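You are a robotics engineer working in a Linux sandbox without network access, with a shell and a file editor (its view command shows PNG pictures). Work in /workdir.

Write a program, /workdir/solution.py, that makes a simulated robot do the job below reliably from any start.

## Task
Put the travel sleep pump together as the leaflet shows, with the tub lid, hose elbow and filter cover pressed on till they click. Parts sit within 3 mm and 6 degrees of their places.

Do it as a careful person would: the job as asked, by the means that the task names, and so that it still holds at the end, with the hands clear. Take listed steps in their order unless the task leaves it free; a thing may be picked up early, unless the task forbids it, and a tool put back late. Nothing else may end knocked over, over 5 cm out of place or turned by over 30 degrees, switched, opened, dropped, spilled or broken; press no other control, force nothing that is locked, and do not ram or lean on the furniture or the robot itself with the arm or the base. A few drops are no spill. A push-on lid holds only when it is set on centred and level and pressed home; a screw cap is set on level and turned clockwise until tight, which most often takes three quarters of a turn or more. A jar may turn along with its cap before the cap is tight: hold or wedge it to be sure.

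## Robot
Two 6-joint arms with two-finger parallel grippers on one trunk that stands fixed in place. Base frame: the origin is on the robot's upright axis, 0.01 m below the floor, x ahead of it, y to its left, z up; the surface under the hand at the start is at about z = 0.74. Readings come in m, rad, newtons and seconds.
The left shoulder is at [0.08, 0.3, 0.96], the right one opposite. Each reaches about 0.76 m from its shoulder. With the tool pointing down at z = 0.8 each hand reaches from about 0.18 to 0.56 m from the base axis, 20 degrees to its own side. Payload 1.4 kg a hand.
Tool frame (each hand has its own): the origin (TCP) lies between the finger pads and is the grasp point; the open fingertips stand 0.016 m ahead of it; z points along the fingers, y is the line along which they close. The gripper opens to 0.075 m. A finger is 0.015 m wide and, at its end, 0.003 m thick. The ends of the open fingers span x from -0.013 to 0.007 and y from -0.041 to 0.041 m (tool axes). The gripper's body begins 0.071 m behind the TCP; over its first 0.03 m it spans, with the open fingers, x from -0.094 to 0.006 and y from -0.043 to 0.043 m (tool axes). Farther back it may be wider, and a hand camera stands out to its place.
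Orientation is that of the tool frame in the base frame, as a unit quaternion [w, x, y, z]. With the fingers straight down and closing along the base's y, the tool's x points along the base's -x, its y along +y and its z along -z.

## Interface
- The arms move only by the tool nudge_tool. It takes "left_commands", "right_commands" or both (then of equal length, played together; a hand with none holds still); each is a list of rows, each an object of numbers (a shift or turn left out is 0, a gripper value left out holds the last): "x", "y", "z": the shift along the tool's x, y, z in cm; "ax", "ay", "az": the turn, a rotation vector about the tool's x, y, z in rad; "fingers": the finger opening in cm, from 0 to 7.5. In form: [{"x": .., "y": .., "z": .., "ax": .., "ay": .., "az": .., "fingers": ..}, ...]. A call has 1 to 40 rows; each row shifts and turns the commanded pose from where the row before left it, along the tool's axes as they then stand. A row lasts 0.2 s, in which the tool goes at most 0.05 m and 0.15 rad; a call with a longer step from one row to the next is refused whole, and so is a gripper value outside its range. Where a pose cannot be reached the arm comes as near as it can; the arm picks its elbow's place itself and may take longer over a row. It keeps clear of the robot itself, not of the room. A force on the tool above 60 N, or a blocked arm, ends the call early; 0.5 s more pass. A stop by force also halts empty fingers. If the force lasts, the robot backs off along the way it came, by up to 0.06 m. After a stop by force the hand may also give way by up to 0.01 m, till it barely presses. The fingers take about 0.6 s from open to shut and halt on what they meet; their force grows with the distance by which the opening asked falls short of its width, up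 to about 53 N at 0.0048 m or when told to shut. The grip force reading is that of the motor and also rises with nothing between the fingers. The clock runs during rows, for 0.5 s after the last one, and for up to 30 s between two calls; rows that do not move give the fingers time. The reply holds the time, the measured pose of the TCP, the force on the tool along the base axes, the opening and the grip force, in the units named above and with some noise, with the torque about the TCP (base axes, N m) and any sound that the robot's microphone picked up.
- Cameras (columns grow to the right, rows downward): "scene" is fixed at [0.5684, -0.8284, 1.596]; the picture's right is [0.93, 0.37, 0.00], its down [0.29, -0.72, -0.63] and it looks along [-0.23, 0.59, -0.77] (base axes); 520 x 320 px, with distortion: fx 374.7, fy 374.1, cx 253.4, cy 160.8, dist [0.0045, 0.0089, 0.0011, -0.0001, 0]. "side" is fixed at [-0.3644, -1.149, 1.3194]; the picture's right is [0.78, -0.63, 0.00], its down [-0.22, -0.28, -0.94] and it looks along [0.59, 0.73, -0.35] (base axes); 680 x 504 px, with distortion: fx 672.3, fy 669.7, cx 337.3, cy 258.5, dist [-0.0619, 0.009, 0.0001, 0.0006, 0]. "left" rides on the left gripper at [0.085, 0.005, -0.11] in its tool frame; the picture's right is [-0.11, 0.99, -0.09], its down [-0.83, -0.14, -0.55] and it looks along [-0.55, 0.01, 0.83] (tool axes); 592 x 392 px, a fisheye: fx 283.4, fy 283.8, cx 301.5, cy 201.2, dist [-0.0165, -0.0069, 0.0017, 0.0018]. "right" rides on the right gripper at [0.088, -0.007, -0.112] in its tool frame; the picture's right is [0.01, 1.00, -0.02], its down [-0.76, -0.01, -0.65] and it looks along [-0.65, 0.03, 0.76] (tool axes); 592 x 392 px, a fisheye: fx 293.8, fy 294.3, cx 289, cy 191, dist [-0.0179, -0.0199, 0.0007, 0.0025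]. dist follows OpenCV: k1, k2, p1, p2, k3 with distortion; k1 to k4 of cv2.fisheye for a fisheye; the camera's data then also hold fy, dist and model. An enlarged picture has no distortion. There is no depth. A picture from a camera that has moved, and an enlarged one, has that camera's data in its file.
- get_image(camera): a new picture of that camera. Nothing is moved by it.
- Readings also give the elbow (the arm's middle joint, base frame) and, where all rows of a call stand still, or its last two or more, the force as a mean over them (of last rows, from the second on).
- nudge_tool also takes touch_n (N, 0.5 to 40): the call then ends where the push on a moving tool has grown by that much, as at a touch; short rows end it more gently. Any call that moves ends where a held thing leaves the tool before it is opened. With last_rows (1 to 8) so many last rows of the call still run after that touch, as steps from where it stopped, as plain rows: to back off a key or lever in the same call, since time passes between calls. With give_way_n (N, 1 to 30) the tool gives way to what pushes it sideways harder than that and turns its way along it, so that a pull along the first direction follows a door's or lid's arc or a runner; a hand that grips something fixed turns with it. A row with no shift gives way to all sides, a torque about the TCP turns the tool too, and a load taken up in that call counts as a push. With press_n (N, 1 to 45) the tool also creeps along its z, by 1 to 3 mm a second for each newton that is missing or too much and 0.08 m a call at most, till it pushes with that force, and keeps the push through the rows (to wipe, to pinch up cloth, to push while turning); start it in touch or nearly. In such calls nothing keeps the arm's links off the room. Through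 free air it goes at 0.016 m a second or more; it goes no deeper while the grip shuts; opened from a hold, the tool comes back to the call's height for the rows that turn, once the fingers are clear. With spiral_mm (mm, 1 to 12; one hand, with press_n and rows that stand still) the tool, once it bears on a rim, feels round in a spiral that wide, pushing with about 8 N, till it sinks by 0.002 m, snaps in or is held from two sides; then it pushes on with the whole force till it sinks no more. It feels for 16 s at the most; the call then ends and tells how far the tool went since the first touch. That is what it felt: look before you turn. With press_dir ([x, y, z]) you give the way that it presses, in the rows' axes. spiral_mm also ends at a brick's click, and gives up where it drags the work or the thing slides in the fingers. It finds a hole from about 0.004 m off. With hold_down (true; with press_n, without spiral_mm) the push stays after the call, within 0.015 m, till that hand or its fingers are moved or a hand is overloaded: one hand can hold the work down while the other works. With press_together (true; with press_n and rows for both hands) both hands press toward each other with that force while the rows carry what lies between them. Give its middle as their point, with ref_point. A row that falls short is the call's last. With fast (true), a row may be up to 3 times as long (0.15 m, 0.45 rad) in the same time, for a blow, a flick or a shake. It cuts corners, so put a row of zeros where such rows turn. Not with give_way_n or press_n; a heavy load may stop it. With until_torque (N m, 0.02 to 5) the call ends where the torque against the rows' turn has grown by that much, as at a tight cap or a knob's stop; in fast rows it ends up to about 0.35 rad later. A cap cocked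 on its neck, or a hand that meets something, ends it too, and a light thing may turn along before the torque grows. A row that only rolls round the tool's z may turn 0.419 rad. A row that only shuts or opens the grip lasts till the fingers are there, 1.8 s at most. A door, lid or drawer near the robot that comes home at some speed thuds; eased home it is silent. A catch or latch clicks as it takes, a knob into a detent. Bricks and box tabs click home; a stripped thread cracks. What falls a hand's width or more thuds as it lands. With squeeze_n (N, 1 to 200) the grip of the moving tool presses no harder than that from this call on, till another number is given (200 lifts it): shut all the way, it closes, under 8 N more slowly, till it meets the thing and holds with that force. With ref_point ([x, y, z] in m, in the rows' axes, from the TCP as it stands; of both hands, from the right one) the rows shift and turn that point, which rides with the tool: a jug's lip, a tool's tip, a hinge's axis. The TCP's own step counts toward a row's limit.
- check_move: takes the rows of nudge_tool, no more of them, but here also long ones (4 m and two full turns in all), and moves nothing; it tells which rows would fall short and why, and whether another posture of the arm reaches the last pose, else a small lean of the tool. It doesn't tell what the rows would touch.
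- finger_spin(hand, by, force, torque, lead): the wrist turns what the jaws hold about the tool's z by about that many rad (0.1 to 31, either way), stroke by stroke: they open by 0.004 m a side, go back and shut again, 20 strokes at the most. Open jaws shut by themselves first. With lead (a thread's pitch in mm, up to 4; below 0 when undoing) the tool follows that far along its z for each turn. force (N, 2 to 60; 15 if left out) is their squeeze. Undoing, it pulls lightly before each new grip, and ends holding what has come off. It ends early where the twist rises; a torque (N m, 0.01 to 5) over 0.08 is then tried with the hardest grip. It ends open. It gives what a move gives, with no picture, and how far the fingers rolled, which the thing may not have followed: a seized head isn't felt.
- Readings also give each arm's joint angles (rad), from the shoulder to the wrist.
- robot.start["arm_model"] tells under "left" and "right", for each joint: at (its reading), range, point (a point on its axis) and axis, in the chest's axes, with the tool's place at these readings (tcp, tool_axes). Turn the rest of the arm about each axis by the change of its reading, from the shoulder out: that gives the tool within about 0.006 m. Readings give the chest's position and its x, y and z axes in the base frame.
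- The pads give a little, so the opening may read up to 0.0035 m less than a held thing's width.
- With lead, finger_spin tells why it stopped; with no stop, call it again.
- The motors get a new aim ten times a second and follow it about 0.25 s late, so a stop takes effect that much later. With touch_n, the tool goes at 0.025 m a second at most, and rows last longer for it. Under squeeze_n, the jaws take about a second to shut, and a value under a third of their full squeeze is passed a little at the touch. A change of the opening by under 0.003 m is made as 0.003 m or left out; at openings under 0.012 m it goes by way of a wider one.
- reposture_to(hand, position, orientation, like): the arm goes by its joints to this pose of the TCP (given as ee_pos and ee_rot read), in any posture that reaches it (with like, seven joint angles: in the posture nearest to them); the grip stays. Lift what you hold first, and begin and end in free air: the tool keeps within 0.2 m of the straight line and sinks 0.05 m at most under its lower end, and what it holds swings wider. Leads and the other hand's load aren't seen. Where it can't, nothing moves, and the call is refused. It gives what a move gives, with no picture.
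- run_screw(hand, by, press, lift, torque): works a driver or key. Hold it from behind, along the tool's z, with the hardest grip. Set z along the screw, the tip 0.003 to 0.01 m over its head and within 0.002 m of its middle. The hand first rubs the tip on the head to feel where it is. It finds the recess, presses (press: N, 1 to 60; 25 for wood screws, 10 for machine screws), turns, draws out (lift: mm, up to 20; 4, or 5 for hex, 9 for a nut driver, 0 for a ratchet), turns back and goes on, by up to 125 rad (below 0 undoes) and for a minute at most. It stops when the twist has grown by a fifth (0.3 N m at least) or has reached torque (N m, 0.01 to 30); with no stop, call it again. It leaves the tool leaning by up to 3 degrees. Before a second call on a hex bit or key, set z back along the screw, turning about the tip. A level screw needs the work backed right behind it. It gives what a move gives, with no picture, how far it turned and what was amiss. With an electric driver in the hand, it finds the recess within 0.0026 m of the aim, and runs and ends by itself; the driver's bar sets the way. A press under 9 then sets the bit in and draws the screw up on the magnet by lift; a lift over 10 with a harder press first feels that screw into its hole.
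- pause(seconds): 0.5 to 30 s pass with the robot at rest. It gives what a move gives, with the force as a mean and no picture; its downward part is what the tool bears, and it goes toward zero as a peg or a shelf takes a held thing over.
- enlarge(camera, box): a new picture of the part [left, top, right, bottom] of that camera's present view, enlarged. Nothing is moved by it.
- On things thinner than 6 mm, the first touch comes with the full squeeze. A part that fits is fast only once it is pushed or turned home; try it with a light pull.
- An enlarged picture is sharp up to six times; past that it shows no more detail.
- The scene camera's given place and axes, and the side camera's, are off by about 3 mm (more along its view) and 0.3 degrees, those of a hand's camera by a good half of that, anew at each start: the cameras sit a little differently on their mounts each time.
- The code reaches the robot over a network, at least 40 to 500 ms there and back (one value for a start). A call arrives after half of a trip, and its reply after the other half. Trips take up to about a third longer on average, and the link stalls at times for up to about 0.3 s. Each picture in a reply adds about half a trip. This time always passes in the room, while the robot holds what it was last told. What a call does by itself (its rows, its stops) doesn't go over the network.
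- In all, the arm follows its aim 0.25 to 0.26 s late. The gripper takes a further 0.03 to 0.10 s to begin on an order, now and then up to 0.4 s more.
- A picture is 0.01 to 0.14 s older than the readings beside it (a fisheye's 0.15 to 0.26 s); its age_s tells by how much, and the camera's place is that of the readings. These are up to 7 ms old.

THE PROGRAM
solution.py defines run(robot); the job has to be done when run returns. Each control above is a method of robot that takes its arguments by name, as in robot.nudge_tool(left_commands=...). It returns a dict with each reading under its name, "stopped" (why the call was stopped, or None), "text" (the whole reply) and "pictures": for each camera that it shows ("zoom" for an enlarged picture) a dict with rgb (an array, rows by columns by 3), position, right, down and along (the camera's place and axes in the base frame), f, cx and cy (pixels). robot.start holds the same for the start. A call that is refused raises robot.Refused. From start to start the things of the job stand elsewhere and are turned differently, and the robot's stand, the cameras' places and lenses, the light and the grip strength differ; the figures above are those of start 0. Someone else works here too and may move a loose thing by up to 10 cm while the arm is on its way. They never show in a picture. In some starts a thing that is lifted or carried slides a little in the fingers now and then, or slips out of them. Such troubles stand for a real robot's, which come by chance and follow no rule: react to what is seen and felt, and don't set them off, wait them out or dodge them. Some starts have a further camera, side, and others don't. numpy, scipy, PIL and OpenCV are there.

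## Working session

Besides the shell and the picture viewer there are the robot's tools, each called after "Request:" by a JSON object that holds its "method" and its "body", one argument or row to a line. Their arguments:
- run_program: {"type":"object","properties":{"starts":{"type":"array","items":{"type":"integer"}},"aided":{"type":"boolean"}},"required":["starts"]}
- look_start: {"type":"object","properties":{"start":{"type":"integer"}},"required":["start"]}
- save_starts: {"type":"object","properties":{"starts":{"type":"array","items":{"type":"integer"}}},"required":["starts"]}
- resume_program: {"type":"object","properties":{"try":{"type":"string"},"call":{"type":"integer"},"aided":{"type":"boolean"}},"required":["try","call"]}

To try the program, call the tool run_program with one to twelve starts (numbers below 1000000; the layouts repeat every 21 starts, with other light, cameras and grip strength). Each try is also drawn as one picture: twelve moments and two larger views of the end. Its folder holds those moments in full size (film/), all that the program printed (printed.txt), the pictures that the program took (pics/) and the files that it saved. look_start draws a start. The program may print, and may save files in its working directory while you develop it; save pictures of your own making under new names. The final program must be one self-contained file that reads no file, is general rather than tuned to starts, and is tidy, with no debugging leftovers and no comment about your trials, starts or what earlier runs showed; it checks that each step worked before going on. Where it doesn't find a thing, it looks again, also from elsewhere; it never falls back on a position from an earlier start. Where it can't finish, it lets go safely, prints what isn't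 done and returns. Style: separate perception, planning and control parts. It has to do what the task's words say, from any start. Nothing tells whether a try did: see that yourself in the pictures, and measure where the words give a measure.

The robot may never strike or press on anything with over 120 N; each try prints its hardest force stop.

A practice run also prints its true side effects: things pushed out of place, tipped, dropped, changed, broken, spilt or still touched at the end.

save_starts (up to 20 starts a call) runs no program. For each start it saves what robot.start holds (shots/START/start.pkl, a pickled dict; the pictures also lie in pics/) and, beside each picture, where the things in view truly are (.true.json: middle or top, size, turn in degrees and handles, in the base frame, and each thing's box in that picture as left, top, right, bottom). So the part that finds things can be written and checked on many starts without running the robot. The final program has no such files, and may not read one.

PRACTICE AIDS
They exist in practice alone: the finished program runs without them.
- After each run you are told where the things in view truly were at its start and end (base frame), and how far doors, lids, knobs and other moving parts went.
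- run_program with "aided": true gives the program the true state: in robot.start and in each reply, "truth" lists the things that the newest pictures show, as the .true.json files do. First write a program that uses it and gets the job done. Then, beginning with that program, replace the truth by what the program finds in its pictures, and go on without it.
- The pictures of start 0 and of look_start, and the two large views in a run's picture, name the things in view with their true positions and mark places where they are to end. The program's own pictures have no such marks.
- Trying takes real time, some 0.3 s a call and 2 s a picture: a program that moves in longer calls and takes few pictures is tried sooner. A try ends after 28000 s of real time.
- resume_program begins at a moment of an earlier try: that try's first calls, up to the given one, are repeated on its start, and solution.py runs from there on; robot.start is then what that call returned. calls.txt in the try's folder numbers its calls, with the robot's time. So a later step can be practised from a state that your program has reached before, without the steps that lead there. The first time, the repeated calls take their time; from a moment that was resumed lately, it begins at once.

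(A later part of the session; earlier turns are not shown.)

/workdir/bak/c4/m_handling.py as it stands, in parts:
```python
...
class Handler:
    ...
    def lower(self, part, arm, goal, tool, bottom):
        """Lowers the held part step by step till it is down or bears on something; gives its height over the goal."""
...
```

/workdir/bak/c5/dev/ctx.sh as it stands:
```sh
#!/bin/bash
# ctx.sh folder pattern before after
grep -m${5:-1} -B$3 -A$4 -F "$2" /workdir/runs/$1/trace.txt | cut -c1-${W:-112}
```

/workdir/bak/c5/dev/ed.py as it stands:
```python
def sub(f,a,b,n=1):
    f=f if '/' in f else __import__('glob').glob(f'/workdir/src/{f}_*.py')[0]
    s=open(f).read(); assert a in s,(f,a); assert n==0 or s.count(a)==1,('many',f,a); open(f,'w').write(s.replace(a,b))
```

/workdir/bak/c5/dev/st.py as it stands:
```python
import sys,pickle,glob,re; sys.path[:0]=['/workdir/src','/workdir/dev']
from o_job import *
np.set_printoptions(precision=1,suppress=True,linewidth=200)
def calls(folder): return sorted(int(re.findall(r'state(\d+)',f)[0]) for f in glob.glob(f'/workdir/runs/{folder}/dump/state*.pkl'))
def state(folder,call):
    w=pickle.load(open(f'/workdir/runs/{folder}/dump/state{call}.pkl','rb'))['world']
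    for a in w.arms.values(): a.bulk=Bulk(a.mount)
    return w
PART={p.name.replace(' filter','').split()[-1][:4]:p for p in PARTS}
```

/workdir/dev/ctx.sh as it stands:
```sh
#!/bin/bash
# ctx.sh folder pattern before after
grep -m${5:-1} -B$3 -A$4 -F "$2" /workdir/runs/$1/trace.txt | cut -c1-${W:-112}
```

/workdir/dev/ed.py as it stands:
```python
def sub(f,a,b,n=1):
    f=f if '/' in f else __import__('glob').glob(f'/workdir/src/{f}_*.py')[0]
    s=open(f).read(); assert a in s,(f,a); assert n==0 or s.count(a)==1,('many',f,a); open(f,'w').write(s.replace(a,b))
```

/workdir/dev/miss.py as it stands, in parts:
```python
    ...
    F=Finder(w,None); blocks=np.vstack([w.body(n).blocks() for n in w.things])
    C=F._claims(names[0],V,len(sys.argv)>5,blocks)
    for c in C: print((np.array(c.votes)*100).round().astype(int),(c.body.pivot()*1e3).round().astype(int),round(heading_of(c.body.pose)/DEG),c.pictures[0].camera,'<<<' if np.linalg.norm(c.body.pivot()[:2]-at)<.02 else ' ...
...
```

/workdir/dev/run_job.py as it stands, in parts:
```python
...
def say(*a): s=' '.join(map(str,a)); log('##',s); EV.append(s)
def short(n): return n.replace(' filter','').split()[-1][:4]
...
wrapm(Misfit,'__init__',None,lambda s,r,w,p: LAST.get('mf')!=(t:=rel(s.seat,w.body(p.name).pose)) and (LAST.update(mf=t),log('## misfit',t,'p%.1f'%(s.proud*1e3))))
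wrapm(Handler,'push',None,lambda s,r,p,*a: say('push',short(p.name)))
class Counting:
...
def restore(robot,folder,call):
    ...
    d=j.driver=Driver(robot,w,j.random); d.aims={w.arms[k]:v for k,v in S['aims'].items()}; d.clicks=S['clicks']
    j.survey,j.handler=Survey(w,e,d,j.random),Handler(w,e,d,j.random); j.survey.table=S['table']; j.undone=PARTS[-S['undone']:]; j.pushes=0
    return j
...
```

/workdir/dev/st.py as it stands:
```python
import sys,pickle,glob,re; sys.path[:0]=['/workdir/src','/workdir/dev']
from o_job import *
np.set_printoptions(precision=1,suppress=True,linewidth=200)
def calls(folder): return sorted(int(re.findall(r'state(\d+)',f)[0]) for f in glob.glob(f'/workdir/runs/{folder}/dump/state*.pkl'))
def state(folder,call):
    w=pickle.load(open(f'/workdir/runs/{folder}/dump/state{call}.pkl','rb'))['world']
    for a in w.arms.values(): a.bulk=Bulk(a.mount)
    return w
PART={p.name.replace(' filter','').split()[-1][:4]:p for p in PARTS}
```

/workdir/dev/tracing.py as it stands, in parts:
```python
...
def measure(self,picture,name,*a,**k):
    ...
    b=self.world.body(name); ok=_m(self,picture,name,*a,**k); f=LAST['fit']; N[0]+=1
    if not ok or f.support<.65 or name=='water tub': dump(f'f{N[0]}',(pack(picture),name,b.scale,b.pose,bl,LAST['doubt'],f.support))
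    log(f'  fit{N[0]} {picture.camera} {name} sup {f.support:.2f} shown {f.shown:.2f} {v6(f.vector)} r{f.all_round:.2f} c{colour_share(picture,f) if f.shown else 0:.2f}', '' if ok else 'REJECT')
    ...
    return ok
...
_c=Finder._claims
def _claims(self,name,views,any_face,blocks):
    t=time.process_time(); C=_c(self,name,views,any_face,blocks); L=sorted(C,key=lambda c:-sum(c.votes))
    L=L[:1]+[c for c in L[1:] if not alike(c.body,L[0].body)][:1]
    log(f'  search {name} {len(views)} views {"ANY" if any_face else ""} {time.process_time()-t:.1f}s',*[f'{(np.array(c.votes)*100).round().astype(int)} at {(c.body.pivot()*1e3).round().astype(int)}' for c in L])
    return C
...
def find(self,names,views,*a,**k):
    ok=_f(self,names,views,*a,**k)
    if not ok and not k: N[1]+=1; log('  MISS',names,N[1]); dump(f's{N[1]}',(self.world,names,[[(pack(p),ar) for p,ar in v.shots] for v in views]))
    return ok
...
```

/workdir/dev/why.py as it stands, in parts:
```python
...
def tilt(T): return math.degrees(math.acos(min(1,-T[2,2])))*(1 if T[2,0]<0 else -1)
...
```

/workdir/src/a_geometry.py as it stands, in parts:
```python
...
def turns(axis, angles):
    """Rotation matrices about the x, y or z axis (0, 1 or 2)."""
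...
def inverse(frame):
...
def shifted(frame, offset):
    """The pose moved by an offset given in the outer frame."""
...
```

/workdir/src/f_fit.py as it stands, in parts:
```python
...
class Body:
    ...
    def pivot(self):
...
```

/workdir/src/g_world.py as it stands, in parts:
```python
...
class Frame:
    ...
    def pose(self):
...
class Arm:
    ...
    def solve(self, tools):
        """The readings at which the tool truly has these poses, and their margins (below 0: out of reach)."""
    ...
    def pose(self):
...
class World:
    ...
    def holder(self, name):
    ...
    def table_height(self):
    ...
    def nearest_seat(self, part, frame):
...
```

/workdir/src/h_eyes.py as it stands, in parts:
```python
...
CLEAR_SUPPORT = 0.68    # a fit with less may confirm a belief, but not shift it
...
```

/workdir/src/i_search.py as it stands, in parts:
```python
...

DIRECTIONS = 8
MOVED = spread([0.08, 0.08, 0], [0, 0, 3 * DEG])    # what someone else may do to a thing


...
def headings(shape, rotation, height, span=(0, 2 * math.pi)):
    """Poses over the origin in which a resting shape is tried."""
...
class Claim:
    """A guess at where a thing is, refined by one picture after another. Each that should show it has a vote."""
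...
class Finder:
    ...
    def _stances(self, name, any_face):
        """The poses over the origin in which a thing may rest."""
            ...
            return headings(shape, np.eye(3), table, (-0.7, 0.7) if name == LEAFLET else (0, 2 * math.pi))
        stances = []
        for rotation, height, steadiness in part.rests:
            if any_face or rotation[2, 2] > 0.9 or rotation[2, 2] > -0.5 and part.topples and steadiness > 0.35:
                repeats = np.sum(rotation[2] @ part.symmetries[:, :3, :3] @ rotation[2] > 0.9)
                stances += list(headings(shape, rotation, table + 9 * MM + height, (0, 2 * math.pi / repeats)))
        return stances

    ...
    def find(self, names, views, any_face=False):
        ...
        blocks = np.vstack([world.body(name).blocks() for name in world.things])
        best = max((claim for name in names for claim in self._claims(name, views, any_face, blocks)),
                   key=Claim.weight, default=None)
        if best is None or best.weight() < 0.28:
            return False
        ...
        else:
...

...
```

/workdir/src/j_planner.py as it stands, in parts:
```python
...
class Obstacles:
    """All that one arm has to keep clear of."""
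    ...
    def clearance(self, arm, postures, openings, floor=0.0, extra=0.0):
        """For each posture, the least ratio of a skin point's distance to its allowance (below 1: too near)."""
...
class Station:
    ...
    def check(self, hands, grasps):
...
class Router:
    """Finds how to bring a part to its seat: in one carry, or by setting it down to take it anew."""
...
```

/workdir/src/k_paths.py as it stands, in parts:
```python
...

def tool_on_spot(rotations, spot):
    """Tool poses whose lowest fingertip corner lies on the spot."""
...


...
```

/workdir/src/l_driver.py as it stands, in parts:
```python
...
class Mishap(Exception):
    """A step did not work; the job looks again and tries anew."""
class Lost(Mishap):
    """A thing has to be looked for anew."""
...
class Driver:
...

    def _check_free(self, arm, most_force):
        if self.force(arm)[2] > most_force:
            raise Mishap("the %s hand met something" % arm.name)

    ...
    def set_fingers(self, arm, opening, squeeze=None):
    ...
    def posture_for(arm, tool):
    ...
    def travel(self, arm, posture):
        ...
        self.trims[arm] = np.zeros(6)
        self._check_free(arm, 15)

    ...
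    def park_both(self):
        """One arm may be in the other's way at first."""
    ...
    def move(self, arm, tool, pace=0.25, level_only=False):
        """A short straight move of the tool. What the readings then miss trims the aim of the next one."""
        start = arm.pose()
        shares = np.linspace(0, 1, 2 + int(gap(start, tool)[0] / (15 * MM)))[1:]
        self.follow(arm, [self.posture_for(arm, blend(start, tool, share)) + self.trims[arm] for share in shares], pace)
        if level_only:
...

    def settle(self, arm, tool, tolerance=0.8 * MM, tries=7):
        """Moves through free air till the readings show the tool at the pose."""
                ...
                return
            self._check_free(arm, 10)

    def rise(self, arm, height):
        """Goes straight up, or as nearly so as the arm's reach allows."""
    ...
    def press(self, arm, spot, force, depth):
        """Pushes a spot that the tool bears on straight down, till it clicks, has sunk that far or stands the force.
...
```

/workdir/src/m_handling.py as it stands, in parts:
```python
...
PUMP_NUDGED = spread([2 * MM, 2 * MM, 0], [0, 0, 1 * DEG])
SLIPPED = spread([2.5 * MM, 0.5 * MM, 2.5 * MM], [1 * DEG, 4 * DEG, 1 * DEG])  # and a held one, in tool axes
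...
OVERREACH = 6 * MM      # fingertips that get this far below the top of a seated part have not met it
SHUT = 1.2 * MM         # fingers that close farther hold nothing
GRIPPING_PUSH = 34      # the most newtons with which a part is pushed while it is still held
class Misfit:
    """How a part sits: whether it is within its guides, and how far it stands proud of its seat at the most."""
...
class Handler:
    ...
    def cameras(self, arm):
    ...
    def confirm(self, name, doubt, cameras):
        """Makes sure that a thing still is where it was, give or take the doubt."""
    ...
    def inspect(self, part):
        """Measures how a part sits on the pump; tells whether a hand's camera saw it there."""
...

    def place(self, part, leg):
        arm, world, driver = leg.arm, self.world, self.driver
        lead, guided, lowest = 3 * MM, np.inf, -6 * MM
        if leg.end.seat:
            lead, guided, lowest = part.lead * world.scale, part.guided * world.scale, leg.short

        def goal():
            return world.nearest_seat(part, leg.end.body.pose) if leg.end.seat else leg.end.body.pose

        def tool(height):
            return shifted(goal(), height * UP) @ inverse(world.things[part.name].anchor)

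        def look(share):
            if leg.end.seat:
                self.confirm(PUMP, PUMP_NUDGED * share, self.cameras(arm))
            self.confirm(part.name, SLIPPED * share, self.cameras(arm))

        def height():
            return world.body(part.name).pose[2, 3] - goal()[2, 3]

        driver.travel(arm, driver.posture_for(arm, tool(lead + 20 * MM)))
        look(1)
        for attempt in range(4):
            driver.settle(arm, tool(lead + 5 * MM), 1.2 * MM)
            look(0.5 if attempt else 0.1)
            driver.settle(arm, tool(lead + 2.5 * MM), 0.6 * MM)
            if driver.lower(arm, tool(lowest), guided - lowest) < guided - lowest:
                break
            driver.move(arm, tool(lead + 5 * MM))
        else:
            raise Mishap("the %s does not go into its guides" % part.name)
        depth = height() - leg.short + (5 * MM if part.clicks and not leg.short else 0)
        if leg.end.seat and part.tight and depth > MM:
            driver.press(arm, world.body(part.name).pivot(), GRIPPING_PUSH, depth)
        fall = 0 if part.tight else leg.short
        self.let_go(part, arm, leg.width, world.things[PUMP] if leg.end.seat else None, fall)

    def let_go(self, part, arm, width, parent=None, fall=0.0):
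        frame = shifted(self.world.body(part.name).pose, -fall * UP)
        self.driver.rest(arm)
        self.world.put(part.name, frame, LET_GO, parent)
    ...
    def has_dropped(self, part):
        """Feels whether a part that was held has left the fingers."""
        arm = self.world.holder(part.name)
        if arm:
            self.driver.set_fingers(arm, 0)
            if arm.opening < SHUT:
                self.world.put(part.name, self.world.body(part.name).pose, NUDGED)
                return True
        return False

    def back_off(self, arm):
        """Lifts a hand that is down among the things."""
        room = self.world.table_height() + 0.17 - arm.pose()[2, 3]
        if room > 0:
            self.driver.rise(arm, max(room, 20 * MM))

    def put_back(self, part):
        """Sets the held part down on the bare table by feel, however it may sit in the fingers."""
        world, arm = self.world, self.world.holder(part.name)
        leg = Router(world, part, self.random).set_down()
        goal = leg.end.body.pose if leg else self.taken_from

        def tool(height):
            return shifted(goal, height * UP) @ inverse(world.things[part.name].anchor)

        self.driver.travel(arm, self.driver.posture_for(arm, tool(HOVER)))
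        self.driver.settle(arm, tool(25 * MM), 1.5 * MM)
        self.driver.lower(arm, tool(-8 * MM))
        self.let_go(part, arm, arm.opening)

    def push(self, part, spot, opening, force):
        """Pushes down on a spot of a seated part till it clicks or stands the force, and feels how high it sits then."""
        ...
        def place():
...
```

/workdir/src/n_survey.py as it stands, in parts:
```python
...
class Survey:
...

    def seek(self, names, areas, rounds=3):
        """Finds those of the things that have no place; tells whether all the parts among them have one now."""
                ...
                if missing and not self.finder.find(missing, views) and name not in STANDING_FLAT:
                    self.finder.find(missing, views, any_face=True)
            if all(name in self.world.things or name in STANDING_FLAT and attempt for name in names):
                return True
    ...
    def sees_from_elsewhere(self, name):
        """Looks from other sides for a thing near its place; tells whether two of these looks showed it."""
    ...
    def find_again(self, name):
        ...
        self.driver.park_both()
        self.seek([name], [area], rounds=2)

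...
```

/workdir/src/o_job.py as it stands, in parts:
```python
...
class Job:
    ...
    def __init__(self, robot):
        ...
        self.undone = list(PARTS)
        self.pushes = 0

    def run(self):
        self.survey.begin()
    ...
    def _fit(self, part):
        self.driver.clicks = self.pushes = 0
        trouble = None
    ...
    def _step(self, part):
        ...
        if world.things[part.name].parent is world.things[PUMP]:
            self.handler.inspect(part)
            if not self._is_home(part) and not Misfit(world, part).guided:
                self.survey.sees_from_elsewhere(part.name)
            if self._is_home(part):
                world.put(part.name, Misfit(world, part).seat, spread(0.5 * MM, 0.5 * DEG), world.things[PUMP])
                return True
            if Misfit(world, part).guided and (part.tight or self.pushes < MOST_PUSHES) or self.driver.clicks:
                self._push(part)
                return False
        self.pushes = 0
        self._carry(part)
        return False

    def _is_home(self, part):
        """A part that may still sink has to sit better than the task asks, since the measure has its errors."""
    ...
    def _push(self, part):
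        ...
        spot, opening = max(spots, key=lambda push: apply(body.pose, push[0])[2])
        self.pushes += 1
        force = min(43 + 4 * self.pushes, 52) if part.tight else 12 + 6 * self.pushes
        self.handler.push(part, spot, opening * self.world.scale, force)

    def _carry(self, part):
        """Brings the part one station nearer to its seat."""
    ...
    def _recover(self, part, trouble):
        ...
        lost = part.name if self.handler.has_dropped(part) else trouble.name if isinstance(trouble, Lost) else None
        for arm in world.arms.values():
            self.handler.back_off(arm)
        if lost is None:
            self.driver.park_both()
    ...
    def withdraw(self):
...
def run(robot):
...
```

```bash
cd /workdir && cat > /tmp/e.py <<'E'
import sys; sys.path.insert(0,'dev')
from ed import sub
sub('l','self._check_free(arm, 15)','self._check_free(arm)'); sub('l','self._check_free(arm, 10)','self._check_free(arm)')
sub('l','''_check_free(self, arm, most_force):
        if self.force(arm)[2] > most_force:''','''_check_free(self, arm):
        if self.force(arm)[2] > 10:''')
sub('l','''        shares = np.linspace(0, 1, 2 + int(gap(start, tool)[0] / (15 * MM)))[1:]
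''','''        shares = np.linspace(0, 1, 2 + int(np.divide(gap(start, tool), (15 * MM, 4 * DEG)).max()))[1:]
''')
s=open('src/m_handling.py').read()
a=s.index('    def place(self, part, leg):'); b=s.index('    def let_go(')
s=s[:a]+'''    def place(self, part, leg):
        arm, world, driver = leg.arm, self.world, self.driver
        if not leg.end.seat:
            return self._set_down(part, arm, leg.end.body.pose, leg.width)
        self._lead_in(part, leg)
        body = world.body(part.name)
        depth = (body.pose - world.nearest_seat(part, body.pose))[2, 3] - leg.short
        depth += 5 * MM if part.clicks and not leg.short else 0
        if part.tight and depth > MM:
            driver.press(arm, body.pivot(), GRIPPING_PUSH, depth)
        self.let_go(part, arm, leg.width, world.things[PUMP], 0 if part.tight else leg.short)

    def _tool_over(self, part, frame, height, twist=0.0):
        """Where the tool has to be for the held part to hang that high over a pose."""
        return pose(frame[:3, 3] + height * UP, turns(2, twist) @ frame[:3, :3]) @ inverse(self.world.things[part.name].anchor)

    def _set_down(self, part, arm, frame, width):
        tool = functools.partial(self._tool_over, part, frame)
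        self.driver.travel(arm, self.driver.posture_for(arm, tool(23 * MM)))
        self.confirm(part.name, SLIPPED, self.cameras(arm))
        self.driver.settle(arm, tool(6 * MM))
        self.driver.lower(arm, tool(-6 * MM))
        self.let_go(part, arm, width)

    def _lead_in(self, part, leg):
        """Brings the held part over its seat by sight, and down into its guides by feel."""
        arm, world, driver = leg.arm, self.world, self.driver
        hover, lead, guided = np.array([part.hover, part.lead, part.guided]) * world.scale

        def tool(height, twist=0.0):
            return self._tool_over(part, world.nearest_seat(part, leg.end.body.pose), height, twist)

        def look(share):
            self.confirm(PUMP, PUMP_NUDGED * share, self.cameras(arm))
            self.confirm(part.name, SLIPPED * share, self.cameras(arm))

        twist = part.twist and plan_twist(world, arm, part.twist, tool, (hover, lead - DIP))
        driver.travel(arm, driver.posture_for(arm, tool(hover, twist)))
        look(1)
        driver.move(arm, tool(hover, twist))
        for attempt in range(4):
            driver.settle(arm, tool(lead + 5 * MM, twist), 1.2 * MM)
            look(0.5 if attempt else 0.1)
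            driver.settle(arm, tool(lead + 2.5 * MM, twist), 1.2 * MM if twist else 0.6 * MM)
            if twist and driver.lower(arm, tool(lead - DIP, twist)) < DIP / 2:
                driver.move(arm, tool(lead - DIP), 0.15)
                look(0.3)
            if gap(arm.pose(), tool(0))[1] < 10 * DEG and driver.lower(arm, tool(leg.short), guided - leg.short) < guided - leg.short:
                return
            driver.move(arm, shifted(arm.pose(), (tool(lead + 5 * MM) - arm.pose())[2, 3] * UP))
        raise Mishap("the %s does not go into its guides" % part.name)

'''+s[b:]
s=s.replace('''        goal = leg.end.body.pose if leg else self.taken_from

        def tool(height):
            return shifted(goal, height * UP) @ inverse(world.things[part.name].anchor)

''','''        tool = functools.partial(self._tool_over, part, leg.end.body.pose if leg else self.taken_from)
''')
open('src/m_handling.py','w').write(s)
sub('k','''def tool_on_spot(''','''def plan_twist(world, arm, wanted, tool, heights):
    """As much of a twist, either way, as the arm has reach and room for; `tool` gives its pose at a height and twist."""
    obstacles = Obstacles(world, arm)
    for twist in np.array([1, -1, 0.7, -0.7]) * wanted:
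        postures, margins = arm.solve(np.array([tool(height, twist * share) for height in heights for share in (0.5, 1)]))
        if margins.min() > 0.08 and obstacles.clearance(arm, postures, arm.opening).min() >= 1.5:
            return twist
    return 0.0


def tool_on_spot(''')
sub('o','''            self.handler.inspect(part)
            if not self._is_home(part) and not Misfit(world, part).guided:
                self.survey.sees_from_elsewhere(part.name)
            if self._is_home(part):
''','''            seen = self.handler.inspect(part)
            if not seen or not Misfit(world, part).guided:
                seen = self.survey.sees_from_elsewhere(part.name) or seen
            if (seen or self.pushes) and self._is_home(part):
''')
sub('o','''                self._push(part)
                return False
''','''                self._push(part)
                return False
            if not seen:
                raise Lost(part.name)
''')
sub('o','''        self.pushes += 1
        force = min(43 + 4 * self.pushes, 52) if part.tight else 12 + 6 * self.pushes
        self.handler.push(part, spot, opening * self.world.scale, force)
''','''        force = min(47 + 4 * self.pushes, 52) if part.tight else 18 + 6 * self.pushes
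        self.handler.push(part, spot, opening * self.world.scale, force)
        self.pushes += 1
''')
E
python /tmp/e.py && sed -n '/def withdraw/,$p' src/o_job.py
```

```text
    def withdraw(self):
        """Sets down what is still held, and takes both hands away."""
        for part in self.undone:
            with contextlib.suppress(Mishap, self.robot.Refused):
                if not self.handler.has_dropped(part) and self.world.holder(part.name):
                    self.handler.put_back(part)
        for arm in [*self.world.arms.values()] * 2 if PUMP in self.world.things else []:
            with contextlib.suppress(Mishap, self.robot.Refused):
                self.handler.back_off(arm)
                self.driver.park(arm)


def run(robot):
    job = Job(robot)
    try:
        job.run()
    except (Mishap, robot.Refused) as mishap:
        print("Stopped, since %s. Not done: %s." % (mishap, ", ".join(part.name for part in job.undone)))
    else:
        print("The pump is put together.")
    finally:
        job.withdraw()
```

```bash
cd /workdir && cat > /tmp/e.py <<'E'
import sys; sys.path.insert(0,'dev')
from ed import sub
sub('o','''        force = min(47 + 4 * self.pushes, 52) if part.tight else 18 + 6 * self.pushes
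        self.handler.push(part, spot, opening * self.world.scale, force)
        self.pushes += 1
''','''        self.pushes += 1
        force = min(43 + 4 * self.pushes, 52) if part.tight else 12 + 6 * self.pushes
        self.handler.push(part, spot, opening * self.world.scale, force)
        self.felt = True
''')
sub('o','(seen or self.pushes) and','(seen or self.felt) and')
sub('o','''        self.pushes = 0

''','''        self.pushes, self.felt = 0, False

''')
sub('o','''        self.pushes = 0
        self._carry(part)''','''        self.pushes, self.felt = 0, False
        self._carry(part)''')
sub('o','self.driver.clicks = self.pushes = 0','self.driver.clicks = 0')
sub('o','''        for arm in world.arms.values():
            self.handler.back_off(arm)
''','''        self.handler.back_off()
''')
s=open('src/o_job.py').read()
a=s.index('    def withdraw('); b=s.index('\n\ndef run(')
s=s[:a]+'''    def withdraw(self):
        """Sets down what is still held, and takes both hands away."""
        for _ in range(3 if PUMP in self.world.things else 0):
            with contextlib.suppress(Mishap, self.robot.Refused):
                for part in self.undone:
                    if not self.handler.has_dropped(part) and self.world.holder(part.name):
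                        self.handler.put_back(part)
            with contextlib.suppress(self.robot.Refused):
                self.handler.back_off()
                self.driver.park_both()
'''+s[b:]
open('src/o_job.py','w').write(s)
sub('m','''    def back_off(self, arm):
        """Lifts a hand that is down among the things."""
        room = self.world.table_height() + 0.17 - arm.pose()[2, 3]
        if room > 0:
            self.driver.rise(arm, max(room, 20 * MM))
''','''    def back_off(self):
        """Lifts each hand that is down among the things."""
        for arm in self.world.arms.values():
            room = self.world.table_height() + 0.17 - arm.pose()[2, 3]
            if room > 0:
                with contextlib.suppress(Mishap):
                    self.driver.rise(arm, max(room, 20 * MM))
''')
sub('m','''        arm = self.world.holder(part.name)
        if arm:
            self.driver.set_fingers(arm, 0)
            if arm.opening < SHUT:
                self.world.put(part.name, self.world.body(part.name).pose, NUDGED)
                return True
        return False
''','''        world, arm = self.world, self.world.holder(part.name)
        if arm:
            self.driver.set_fingers(arm, 0)
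        if not arm or arm.opening > SHUT:
            return False
        frame, seat = world.body(part.name).pose, Misfit(world, part).seat
        if np.linalg.norm((frame - seat)[:2, 3]) < 8 * MM:
            world.put(part.name, seat, LET_GO, world.things[PUMP])
        else:
            world.put(part.name, frame, NUDGED)
        return True
''')
sub('m','''SHUT = 1.2''','''DIP = 10 * MM           # how far a part goes in before its twist is undone
SHUT = 1.2''')
sub('i','''        stances = []
        for rotation, height, steadiness in part.rests:
''','''        stances, levels = [], (ON_BOARD, ON_PUMP) if any_face else (ON_BOARD,)
        for (rotation, height, steadiness), level in itertools.product(part.rests, levels):
''')
sub('i','table + 9 * MM + height,','table + level + height,')
sub('i','''DIRECTIONS = 8
''','''DIRECTIONS = 8
ON_BOARD, ON_PUMP = 9 * MM, 88 * MM                 # about how high above the table a loose part may lie
''')
sub('i','''                stances += list(headings(shape, rotation, table + level + height, (0, 2 * math.pi / repeats)))''','''                stances += list(headings(shape, rotation, table + level + height, (0, 2 * math.pi / repeats)))''')
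E
python /tmp/e.py && sed -n '/def _stances/,/def find(/p' src/i_search.py
```

```text
    def _stances(self, name, any_face):
        """The poses over the origin in which a thing may rest."""
        shape, table = SHAPES[name], self.world.table_height()
        part = next((part for part in PARTS if part.name == name), None)
        if part is None:
            return headings(shape, np.eye(3), table, (-0.7, 0.7) if name == LEAFLET else (0, 2 * math.pi))
        stances, levels = [], (ON_BOARD, ON_PUMP) if any_face else (ON_BOARD,)
        for (rotation, height, steadiness), level in itertools.product(part.rests, levels):
            if any_face or rotation[2, 2] > 0.9 or rotation[2, 2] > -0.5 and part.topples and steadiness > 0.35:
                repeats = np.sum(rotation[2] @ part.symmetries[:, :3, :3] @ rotation[2] > 0.9)
                stances += list(headings(shape, rotation, table + level + height, (0, 2 * math.pi / repeats)))
        return stances

    def _claims(self, name, views, any_face, blocks):
        bodies = [Body(SHAPES[name], self.world.size_of(name), frame) for frame in self._stances(name, any_face)]
        places = [(score, body, picture, view) for view in views for picture, area in view.shots_for(SHAPES[name])
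                  for score, body in likely_places(picture, bodies, area, np.vstack([blocks, picture.screens]), 4)]
        claims = []
        for _, body, picture, view in sorted(places, key=lambda place: -place[0])[:20]:
            if not any(claim.weight() > 0.5 and alike(claim.body, body) for claim in claims):
                doubt = doubt_of_place(picture, body, (0.5 if name in STANDING_FLAT else 5) * DEG)
                others = [each for other in views if other is not view for each in other.pictures_of(body)]
                claims.append(Claim(name, body, doubt, [picture, *others], blocks))
        return claims

    def find(self, names, views, any_face=False):
```

```bash
cd /workdir && cat > /tmp/e.py <<'E'
import sys; sys.path.insert(0,'dev')
from ed import sub
sub('i','''        stances, levels = [], (ON_BOARD, ON_PUMP) if any_face else (ON_BOARD,)
        for (rotation, height, steadiness), level in itertools.product(part.rests, levels):
''','''        stances = []
        for rotation, height, steadiness in part.rests:
''')
sub('i','def _stances(self, name, any_face):','def _stances(self, name, any_face, level):')
sub('i','def _claims(self, name, views, any_face, blocks):','def _claims(self, name, views, stances, blocks):')
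sub('i','for frame in self._stances(name, any_face)]','for frame in stances]')
sub('i','def find(self, names, views, any_face=False):','def find(self, names, views, any_face=False, level=ON_BOARD):')
sub('i','''        best = max((claim for name in names for claim in self._claims(name, views, any_face, blocks)),
                   key=Claim.weight, default=None)
''','''        claims = (self._claims(name, views, self._stances(name, any_face, level), blocks) for name in names)
        best = max(itertools.chain(*claims), key=Claim.weight, default=None)
''')
sub('n','def seek(self, names, areas, rounds=3):','def seek(self, names, areas, rounds=3, levels=(ON_BOARD,)):')
sub('n','''                    self.finder.find(missing, views, any_face=True)
''','''                    any(self.finder.find(missing, views, True, level) for level in levels)
''')
sub('n','self.seek([name], [area], rounds=2)','self.seek([name], [area], 2, (ON_BOARD, ON_PUMP))')
sub('/workdir/dev/tracing.py','def _claims(self,name,views,any_face,blocks):','def _claims(self,name,views,any_face,blocks):')
sub('/workdir/dev/tracing.py','{"ANY" if any_face else ""}','{len(any_face)}st')
sub('/workdir/dev/tracing.py','if not ok and not k:','if not ok and not a:')
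sub('/workdir/dev/tracing.py'," or name=='water tub'","")
sub('/workdir/dev/miss.py','len(sys.argv)>5,blocks','F._stances(names[0],len(sys.argv)>5,ON_BOARD),blocks')
sub('/workdir/dev/run_job.py',"j.pushes=0","j.pushes=0; j.felt=False")
sub('/workdir/dev/run_job.py',"say('push',short(p.name))","say('push',short(p.name),'%.1f'%(Misfit(s.world,p).proud*1e3))")
sub('o','''        self.driver.clicks = 0
''','''        self.driver.clicks, self.pushes, self.felt = 0, 0, False
''')
E
python /tmp/e.py && OPENBLAS_NUM_THREADS=1 python dev/miss.py 032_start58 10 .43 .142 | grep '<<<'; cat solution.py
```

```text
[32 22 31 10] [422 143 776] 122 left <<<
import sys; sys.path[:0]=['/workdir/src','/workdir/dev']
from run_job import run
```

Request:
{"method": "run_program", "body": {
  "starts": [79,82,83,93]
}}

```text
start 79: the program ran to its end; ended at 1271 s after 902 calls; force stops 0; side effects: none; picture: runs/033_start79/film.png
truly, at the start (base frame, m): travel sleep pump middle [0.514, -0.083, 0.787], turned -7.0 degrees; water tub middle [0.598, 0.247, 0.778], turned 122.0 degrees; baffle middle [0.431, 0.142, 0.773], turned -58.0 degrees; tub seal middle [0.583, 0.143, 0.76], turned 95.0 degrees; pleated filter middle [0.659, -0.255, 0.762], turned -134.0 degrees; coarse filter middle [0.529, -0.408, 0.762], turned -129.0 degrees; tub lid middle [0.447, 0.231, 0.775], turned 95.0 degrees; hose elbow middle [0.507, -0.279, 0.76], turned -144.0 degrees; filter cover middle [0.633, -0.38, 0.765], turned -25.0 degrees; parts board middle [0.515, 0.187, 0.75], turned 95.0 degrees; parts board middle [0.582, -0.343, 0.748], turned 116.0 degrees
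truly, at the end (base frame, m): travel sleep pump middle [0.514, -0.082, 0.787], turned -7.0 degrees; water tub middle [0.582, -0.09, 0.786], turned 173.0 degrees; baffle middle [0.582, -0.09, 0.786], turned -7.0 degrees; tub seal middle [0.582, -0.09, 0.818], turned -7.0 degrees; pleated filter middle [0.471, -0.052, 0.839], turned 173.0 degrees; coarse filter middle [0.472, -0.038, 0.839], turned -7.0 degrees; tub lid middle [0.582, -0.09, 0.834], turned -7.0 degrees; hose elbow middle [0.584, -0.08, 0.859], turned -8.0 degrees; filter cover middle [0.472, -0.044, 0.841], turned -7.0 degrees; parts board middle [0.515, 0.187, 0.75], turned 95.0 degrees; parts board middle [0.582, -0.343, 0.748], turned 116.0 degrees
The pump is put together.
sealx2; ! [397] the tub seal does not go into its guides; sealx2; push seal 0.0; elbox3; elbox2; push elbo -0.0
cpu 159 mem 405 calls 902

start 82: the program ran to its end; ended at 728 s after 293 calls; force stops 0; side effects: none; picture: runs/033_start82/film.png
truly, at the start (base frame, m): travel sleep pump middle [0.527, -0.13, 0.765], turned 78.0 degrees; water tub middle [0.471, 0.074, 0.757], turned 93.0 degrees; baffle middle [0.646, 0.177, 0.753], turned -10.0 degrees; tub seal middle [0.49, 0.179, 0.741], turned 108.0 degrees; pleated filter middle [0.416, -0.429, 0.743], turned 123.0 degrees; coarse filter middle [0.57, -0.377, 0.743], turned -178.0 degrees; tub lid middle [0.645, 0.105, 0.754], turned -78.0 degrees; hose elbow middle [0.487, -0.329, 0.741], turned -132.0 degrees; filter cover middle [0.43, -0.324, 0.745], turned 10.0 degrees; parts board middle [0.519, -0.407, 0.73], turned -91.0 degrees
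truly, at the end (base frame, m): travel sleep pump middle [0.527, -0.13, 0.765], turned 78.0 degrees; water tub middle [0.54, -0.07, 0.764], turned 78.0 degrees; baffle middle [0.293, -0.007, 0.723], turned -90.0 degrees; tub seal middle [0.49, 0.179, 0.741], turned 108.0 degrees; pleated filter middle [0.416, -0.429, 0.743], turned 123.0 degrees; coarse filter middle [0.57, -0.377, 0.743], turned -178.0 degrees; tub lid middle [0.645, 0.105, 0.754], turned -78.0 degrees; hose elbow middle [0.487, -0.329, 0.741], turned -132.0 degrees; filter cover middle [0.43, -0.324, 0.745], turned 10.0 degrees; parts board middle [0.519, -0.407, 0.73], turned -91.0 degrees
Stopped, since no hand can bring the baffle to its seat. Not done: baffle, tub seal, tub lid, hose elbow, pleated filter, coarse filter, filter cover.
baffx2; ! [179] the baffle is not where it was; baffx0; ! [205] no hand can bring the baffle to its seat; baffx0; ! [231] no hand can bring the baffle to its seat; baffx0; ! [236] no hand can bring the baffle to its seat; baffx0; ! [242] no hand can bring the baffle to its seat; baffx0; ! [248] no hand can bring the baffle to its seat; baffx0; ! [254] no hand can bring the baffle to its seat; baffx0; ! [261] no hand can bring the baffle to its seat; baffx0; ! [266] no hand can bring the baffle to its seat; baffx0; ! [273] no hand can bring the baffle to its seat; baffx0; ! [279] no hand can bring the baffle to its seat; baffx0; ! [285] no hand can bring the baffle to its seat; baffx0
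cpu 301 mem 383 calls 293

start 83: the program ran to its end; ended at 808 s after 658 calls; force stops 0; side effects: none; picture: runs/033_start83/film.png
truly, at the start (base frame, m): travel sleep pump middle [0.416, 0.008, 0.779], turned 165.0 degrees; water tub middle [0.386, -0.369, 0.768], turned -25.0 degrees; baffle middle [0.627, -0.353, 0.765], turned -59.0 degrees; tub seal middle [0.53, -0.267, 0.752], turned 93.0 degrees; pleated filter middle [0.455, 0.178, 0.755], turned -142.0 degrees; coarse filter middle [0.56, 0.196, 0.755], turned 30.0 degrees; tub lid middle [0.587, -0.425, 0.767], turned -117.0 degrees; hose elbow middle [0.675, 0.146, 0.752], turned -87.0 degrees; filter cover middle [0.481, 0.295, 0.757], turned 67.0 degrees; parts board middle [0.573, 0.19, 0.741], turned -101.0 degrees; parts board middle [0.554, -0.354, 0.743], turned -117.0 degrees
truly, at the end (base frame, m): travel sleep pump middle [0.416, 0.008, 0.779], turned 165.0 degrees; water tub middle [0.352, 0.026, 0.778], turned -15.0 degrees; baffle middle [0.352, 0.026, 0.777], turned -15.0 degrees; tub seal middle [0.352, 0.026, 0.808], turned 165.0 degrees; pleated filter middle [0.453, -0.026, 0.829], turned 165.0 degrees; coarse filter middle [0.45, -0.04, 0.829], turned -15.0 degrees; tub lid middle [0.352, 0.026, 0.824], turned -15.0 degrees; hose elbow middle [0.35, 0.016, 0.848], turned 165.0 degrees; filter cover middle [0.452, -0.034, 0.831], turned -15.0 degrees; parts board middle [0.573, 0.19, 0.741], turned -101.0 degrees; parts board middle [0.554, -0.354, 0.743], turned -117.0 degrees
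The pump is put together.
push seal 0.0; elbox2; push elbo 0.0; push coar 0.0
cpu 118 mem 383 calls 658

start 93: the program ran to its end; ended at 1025 s after 626 calls; force stops 0; side effects: none; picture: runs/033_start93/film.png
truly, at the start (base frame, m): travel sleep pump middle [0.494, 0.084, 0.766], turned -100.0 degrees; water tub middle [0.465, -0.338, 0.754], turned 68.0 degrees; baffle middle [0.501, 0.294, 0.753], turned 41.0 degrees; tub seal middle [0.618, 0.279, 0.741], turned -90.0 degrees; pleated filter middle [0.616, -0.128, 0.743], turned 20.0 degrees; coarse filter middle [0.617, 0.199, 0.726], turned 130.0 degrees; tub lid middle [0.499, 0.378, 0.754], turned 127.0 degrees; hose elbow middle [0.673, -0.237, 0.741], turned 79.0 degrees; filter cover middle [0.546, -0.251, 0.745], turned 29.0 degrees; parts board middle [0.554, -0.195, 0.73], turned 102.0 degrees; parts board middle [0.559, 0.321, 0.732], turned 87.0 degrees
truly, at the end (base frame, m): travel sleep pump middle [0.438, 0.11, 0.766], turned -96.0 degrees; water tub middle [0.431, 0.048, 0.765], turned 84.0 degrees; baffle middle [0.432, 0.048, 0.764], turned -96.0 degrees; tub seal middle [0.431, 0.048, 0.794], turned -96.0 degrees; pleated filter middle [0.464, 0.15, 0.813], turned 85.0 degrees; coarse filter middle [0.477, 0.148, 0.813], turned 84.0 degrees; tub lid middle [0.431, 0.048, 0.808], turned 84.0 degrees; hose elbow middle [0.441, 0.047, 0.831], turned -95.0 degrees; filter cover middle [0.472, 0.149, 0.815], turned 85.0 degrees; parts board middle [0.559, 0.321, 0.732], turned 87.0 degrees; parts board middle [0.554, -0.195, 0.73], turned 102.0 degrees
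The pump is put together.
push seal 0.0; elbox2; coarx2; ! [452] the coarse filter lies otherwise than was planned for; coarx2; push coar 0.0
cpu 156 mem 371 calls 626
```

```bash
cd /workdir; W=125 dev/ctx.sh 033_start82 "route baff" 0 48; cat dev/why.py dev/route.py
```

```text
## route baff L3(34,34)6.8+R3(27,27)1.8 short 0.0 tcp [ 2.7  0.  28.2]
t229 r travel<stand_by z168.5 e(-1 -1 1) F(2 0 1) o74.6 
t230 l set_fingers<pick z516.1 e(-2 -1 -0) F(-6 -1 -4) o74.9 
t235 l travel<pick z81.1 e(0 -2 2) F(0 0 2) o74.9 
  fit34 left baffle sup 0.76 shown 1.00 [-3.2 3.5 4.8|0.2 -0.3 0.1] r0.05 c0.99 
t237 l set_fingers<pick z78.7 e(0 -2 1) F(-7 2 1) o23.7 
t239 l settle<pick z64.6 e(0 -1 1) F(1 -1 1) o23.7 
t240 l settle<pick z59.9 e(-1 -1 -3) F(7 -1 -1) o23.7 
t241 l settle<pick z61.4 e(-2 -1 -4) F(0 -1 -1) o23.7 
t242 l settle<pick z63.7 e(-1 -2 -2) F(-1 0 -1) o23.7 
  fit35 left baffle sup 0.83 shown 1.00 [0.3 3.3 1.1|-0.1 -0.1 0.3] r0.05 c1.00 
t244 l settle<pick z44.7 e(-0 -1 1) F(0 -0 1) o23.7 
t246 l settle<pick z42.9 e(-0 -1 1) F(-0 0 2) o23.7 
t247 l settle<pick z37.2 e(-1 -0 1) F(-8 2 2) o23.7 
t248 l set_fingers<pick z37.4 e(2 -2 1) F(7 -2 2) o2.3 
t251 l rise<pick z80.0 e(1 -1 -3) F(-2 0 -2) o2.3 
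  fit36 left baffle sup 0.89 shown 0.63 [-0.4 0.3 0.9|-0.2 -2.3 -0.0] r0.06 c0.99 
t257 l travel<_set_down z51.9 e(0 1 -0) F(1 1 2) o2.3 
  fit37 left baffle sup 0.91 shown 0.63 [0.1 0.2 0.2|-0.5 0.0 0.1] r0.07 c0.95 
  fit38 right baffle sup 0.76 shown 0.48 [-0.1 1.0 -0.6|1.7 0.1 0.1] r0.04 c0.87 
  fit39 scene baffle sup 0.60 shown 0.49 [2.2 -1.8 -0.4|-0.2 -0.2 0.3] r0.04 c0.77 REJECT
t260 l settle<_set_down z35.8 e(0 0 1) F(1 -0 2) o2.3 
t261 l lower<_set_down z32.8 e(0 0 -0) F(-2 2 2) o2.3 
t262 l lower<_set_down z29.1 e(-0 1 -1) F(-2 2 2) o2.3 
t263 l lower<_set_down z28.7 e(1 -1 1) F(1 1 3) o2.3 
t265 l lower<_set_down z28.5 e(2 -4 3) F(0 0 5) o2.3 
t266 l lower<_set_down z27.9 e(3 -6 5) F(-2 3 9) o2.3 
t268 l lower<_set_down z28.7 e(2 -5 2) F(3 -2 4) o2.3 
t269 l rest<let_go z29.1 e(0 -1 0) F(-2 0 1) o2.3 
t270 l set_fingers<let_go z28.5 e(-1 -0 -0) F(1 -1 -2) o12.2 
t273 l rise<let_go z72.9 e(0 0 -1) F(0 -0 -3) o12.2 
== step baffle call 172 cpu 80
## route baff R3(25,26)1.8 short 0.0 tcp [-1.2  0.  40.9]
t282 l travel<stand_by z239.1 e(-0 -0 0) F(-0 -0 2) o12.2 
t284 r set_fingers<pick z168.7 e(-1 -1 1) F(0 -0 2) o74.6 
t288 r travel<pick z87.4 e(-1 -0 1) F(-0 -0 2) o74.6 
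  fit40 right baffle sup 0.29 shown 1.00 [9.0 1.1 2.5|0.4 1.9 0.2] r-0.40 c1.00 REJECT
  fit41 scene baffle sup 0.23 shown 1.00 [4.5 2.3 4.6|-0.2 -8.2 -0.4] r-0.53 c1.00 REJECT
  fit42 right baffle sup 0.26 shown 1.00 [7.8 1.4 -4.1|-1.2 1.6 2.6] r-0.45 c1.00 REJECT
  fit43 scene baffle sup 0.18 shown 1.00 [3.7 -4.2 0.0|-0.3 -5.5 -0.3] r-0.62 c1.00 REJECT
## ! [179] the baffle is not where it was
t292 r rise<back_off z169.1 e(0 1 -1) F(-1 -0 -2) o74.6 
t298 r travel<view z163.2 e(-1 -0 -1) F(3 2 -0) o74.6 
  fit44 right pump sup 0.76 shown 0.46 [-1.8 1.3 -1.1|0.2 0.1 0.1] r0.17 c1.00 
  fit45 right baffle sup 0.21 shown 1.00 [-2.9 3.5 -1.2|-0.3 -22.9 -0.0] r-0.55 c1.00 REJECT
t306 r travel<view z148.3 e(0 0 2) F(-0 1 2) o74.6 
  fit46 right baffle sup 0.50 shown 1.00 [-2.3 5.6 -0.3|-15.5 -20.9 12.3] r-0.06 c1.00 REJECT
t312 l travel<park z250.1 e(-1 -2 0) F(2 0 1) o12.2 
t320 r travel<park z247.2 e(-1 1 0) F(2 -2 2) o74.6 
from st import *
import collections,time
def tilt(T): return math.degrees(math.acos(min(1,-T[2,2])))*(1 if T[2,0]<0 else -1)
def census(nm,st,R,n=2500):
    h,g=np.nonzero(np.isfinite(st.costs)); n0=len(g); i=np.random.permutation(n0)[:n]; h,g=h[i],g[i]
    key=lambda a,b:(HANDS[a][0],round(R.grasps.widths[b]*1e3),int(round(tilt(st.body.pose@R.grasps.tools[b]),-1)))
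    c0=collections.Counter(key(a,b) for a,b in zip(h,g))
    for j in range(0,len(g),100): st.check(h[j:j+100],g[j:j+100])
    ok=np.isfinite(st.costs[h,g]); c=collections.Counter(key(a,b) for a,b in zip(h[ok],g[ok]))
    print(' ',nm,n0,'ok %.2f'%ok.mean(),' '.join(f'{a}{b}/{t}:{c[a,b,t]}of{n}' for (a,b,t),n in sorted(c0.items()) if c[a,b,t] or nm=='start'))
if __name__=='__main__':
    f,c,k=sys.argv[1:4]; c=int(c); c=min(calls(f),key=lambda x:abs(x-c)); w=state(f,c); p=PART[k]
    R=Router(w,p,np.random.default_rng(0)); B=w.body(p.name).pose
    np.set_printoptions(precision=3)
    print(c,len(R.grasps.tools),'y',B[:3,1],'z',B[:3,2],'piv',w.body(p.name).pivot()-w.table_height()*UP, 'leaflet',w.body(LEAFLET).pose[:2,3],heading_of(w.body(LEAFLET).pose)/DEG)
    for nm,st in [('start',R.start)]+[('seat',x) for x in R.seats]: census(nm,st,R)
from why import *
def show(L): return '+'.join(f'{l.arm.name[0].upper()}{l.width*1e3:.0f}/{l.opening*1e3:.0f}({tilt(l.start.body.pose@l.grasp):.0f},{tilt(l.end.body.pose@l.grasp):.0f}){l.cost:.1f}@{l.end.body.pose[0,3]:.2f},{l.end.body.pose[1,3]:.2f}' for l in L)
if __name__=='__main__':
  for a in sys.argv[1:]:
    f,c,k=a.split(':'); c=min(calls(f),key=lambda x:abs(x-int(c))); w=state(f,c); t=time.time()
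    print(a,show(Router(w,PART[k],np.random.default_rng(0)).legs()),'%.0fs'%(time.time()-t),flush=True)
```

```bash
cd /workdir/dev && grep -m2 "== step baffle" ../runs/033_start82/trace.txt; OPENBLAS_NUM_THREADS=1 python why.py 033_start82 140 baffle; grep -m2 "== step baffle" ../runs/032_start61/trace.txt;  grep "route baff" ../runs/032_start61/trace.txt; cat st.py
```

```text
== step baffle call 142 cpu 66
== step baffle call 172 cpu 80
== step baffle call 113 cpu 52
== step baffle call 151 cpu 66
## route baff L3(30,30)6.8+R3(21,21)1.8 short 0.0 tcp [ 3.3  0.  21.3]
## route baff R3(24,24)1.8 short 0.0 tcp [-1.7  0.  40.2]
import sys,pickle,glob,re; sys.path[:0]=['/workdir/src','/workdir/dev']
from o_job import *
np.set_printoptions(precision=1,suppress=True,linewidth=200)
def calls(folder): return sorted(int(re.findall(r'state(\d+)',f)[0]) for f in glob.glob(f'/workdir/runs/{folder}/dump/state*.pkl'))
def state(folder,call):
    w=pickle.load(open(f'/workdir/runs/{folder}/dump/state{call}.pkl','rb'))['world']
    for a in w.arms.values(): a.bulk=Bulk(a.mount)
    return w
PART={p.name.replace(' filter','').split()[-1][:4]:p for p in PARTS}Traceback (most recent call last):
  File "/workdir/dev/why.py", line 12, in <module>
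    f,c,k=sys.argv[1:4]; c=int(c); c=min(calls(f),key=lambda x:abs(x-c)); w=state(f,c); p=PART[k]
                                                                                          ~~~~^^^
KeyError: 'baffle'
```

```bash
cd /workdir/dev && export OPENBLAS_NUM_THREADS=1; python why.py 033_start82 140 baff; python why.py 032_start61 113 baff; cat > /tmp/t.py <<'E'
import sys; sys.path[:0]=['/workdir/dev']
from why import *
w=state('033_start82',142); R=Router(w,PART['baff'],np.random.default_rng(0))
for nm,st in [('start',R.start)]+[('seat',x) for x in R.seats]:
    g=np.flatnonzero(np.isfinite(st.costs[0]+R.start.costs[0])); 
    if not len(g): continue
    for j in range(0,len(g),100): st.check(0*g[j:j+100],g[j:j+100])
    n=len(g); g=g[np.isfinite(st.costs[0,g])]; T=st.body.pose@R.grasps.tools[g]
    print(nm,n,len(g),[(round(tilt(t)),round((t[2,3]-st.body.pivot()[2])*1e3)) for t in T[:30]])
E
python /tmp/t.py
```

```text
142 49883 y [-0.18  -0.984 -0.006] z [ 0.002 -0.006  1.   ] piv [0.645 0.176 0.029] leaflet [ 0.734 -0.154] -4.903839225371151
  start 896 ok 0.53 l3/20:13of18 l3/30:171of230 l3/40:174of248 l3/50:114of224 l3/60:7of164 l3/70:0of12
  seat 4195 ok 0.19 l3/-60:16of62 l3/-50:2of3 l3/60:19of74 l3/70:4of39 l48/30:3of50 l48/40:16of145 l48/50:19of143 l48/60:12of135 l48/70:18of34 r3/-30:8of38 r3/-20:5of18 r3/10:17of35 r3/20:70of146 r3/30:75of157 r3/40:65of164 r3/50:13of163 r48/10:2of37 r48/20:22of155 r48/30:23of182 r48/40:18of135 r48/50:21of170 r48/60:9of131 r48/70:17of44
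  seat 4474 ok 0.20 l3/-70:1of13 l3/-60:13of63 l3/-50:1of1 l3/60:18of69 l3/70:2of33 l48/30:2of54 l48/40:20of154 l48/50:14of164 l48/60:20of145 l48/70:15of37 r3/-40:1of48 r3/-30:4of32 r3/-20:3of13 r3/10:9of29 r3/20:74of143 r3/30:98of192 r3/40:67of159 r3/50:25of171 r48/10:2of33 r48/20:17of163 r48/30:24of161 r48/40:20of138 r48/50:19of152 r48/60:22of133 r48/70:18of41
  seat 4329 ok 0.19 l3/-70:1of12 l3/-60:9of61 l3/-50:2of2 l3/60:27of78 l3/70:5of41 l48/30:8of70 l48/40:15of167 l48/50:21of171 l48/60:15of140 l48/70:16of28 r3/-30:5of30 r3/-20:1of12 r3/10:9of24 r3/20:78of150 r3/30:74of153 r3/40:72of153 r3/50:18of167 r48/20:14of154 r48/30:20of160 r48/40:16of168 r48/50:18of144 r48/60:15of139 r48/70:15of35
  seat 4373 ok 0.20 l3/-60:7of51 l3/-50:1of1 l3/60:20of77 l48/30:4of63 l48/40:22of178 l48/50:19of151 l48/60:18of133 l48/70:13of37 r3/-40:1of31 r3/-30:9of45 r3/-20:3of16 r3/10:18of31 r3/20:82of151 r3/30:92of171 r3/40:68of146 r3/50:20of123 r48/10:1of37 r48/20:26of178 r48/30:15of154 r48/40:16of161 r48/50:19of171 r48/60:12of131 r48/70:14of35
113 49883 y [-0.177 -0.984 -0.004] z [ 0.001 -0.004  1.   ] piv [0.641 0.179 0.032] leaflet [ 0.732 -0.151] -4.786511241117829
  start 962 ok 0.56 l3/20:25of34 l3/30:196of250 l3/40:191of250 l3/50:116of229 l3/60:6of180 l3/70:0of19
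  seat 4367 ok 0.19 l3/-60:8of88 l3/-50:9of44 l3/60:14of62 l3/70:12of39 l48/30:6of73 l48/40:13of130 l48/50:14of160 l48/60:9of119 l48/70:23of40 r3/-30:2of27 r3/-20:2of8 r3/10:9of26 r3/20:88of153 r3/30:70of146 r3/40:67of160 r3/50:19of164 r48/20:17of154 r48/30:18of153 r48/40:19of126 r48/50:18of151 r48/60:9of132 r48/70:18of57
  seat 4636 ok 0.20 l3/-60:14of81 l3/-50:6of40 l3/60:17of71 l3/70:14of36 l48/30:4of65 l48/40:18of145 l48/50:16of167 l48/60:16of131 l48/70:11of31 r3/-30:6of31 r3/-20:2of12 r3/10:11of28 r3/20:61of135 r3/30:96of168 r3/40:60of162 r3/50:25of169 r48/10:1of18 r48/20:14of147 r48/30:23of151 r48/40:24of151 r48/50:19of137 r48/60:22of150 r48/70:18of47
  seat 4515 ok 0.19 l3/-60:12of92 l3/-50:7of42 l3/60:18of71 l3/70:13of36 l48/30:8of75 l48/40:12of156 l48/50:20of158 l48/60:9of123 l48/70:18of35 r3/-30:5of24 r3/-20:2of9 r3/10:5of19 r3/20:64of117 r3/30:77of155 r3/40:73of157 r3/50:25of160 r48/20:16of139 r48/30:21of161 r48/40:12of143 r48/50:22of152 r48/60:9of138 r48/70:21of56
  seat 4535 ok 0.18 l3/-60:8of63 l3/-50:6of44 l3/60:12of67 l3/70:10of33 l48/30:5of73 l48/40:14of164 l48/50:22of163 l48/60:17of121 l48/70:17of40 r3/-40:1of32 r3/-30:4of34 r3/-20:2of9 r3/10:10of22 r3/20:74of136 r3/30:76of158 r3/40:47of122 r3/50:12of115 r48/10:1of27 r48/20:22of176 r48/30:12of163 r48/40:18of160 r48/50:19of161 r48/60:16of144 r48/70:17of60
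start 896 479 [(34, -3), (31, 3), (28, 7), (28, 4), (32, 21), (27, 29), (38, 32), (28, 13), (49, 27), (40, 12), (27, 5), (41, 5), (29, -3), (35, 12), (42, 17), (34, 22), (55, 27), (47, 13), (46, -2), (45, 12), (45, 8), (36, 21), (36, 17), (38, -1), (57, 25), (38, 5), (44, 26), (29, 19), (33, -1), (30, -3)]
```

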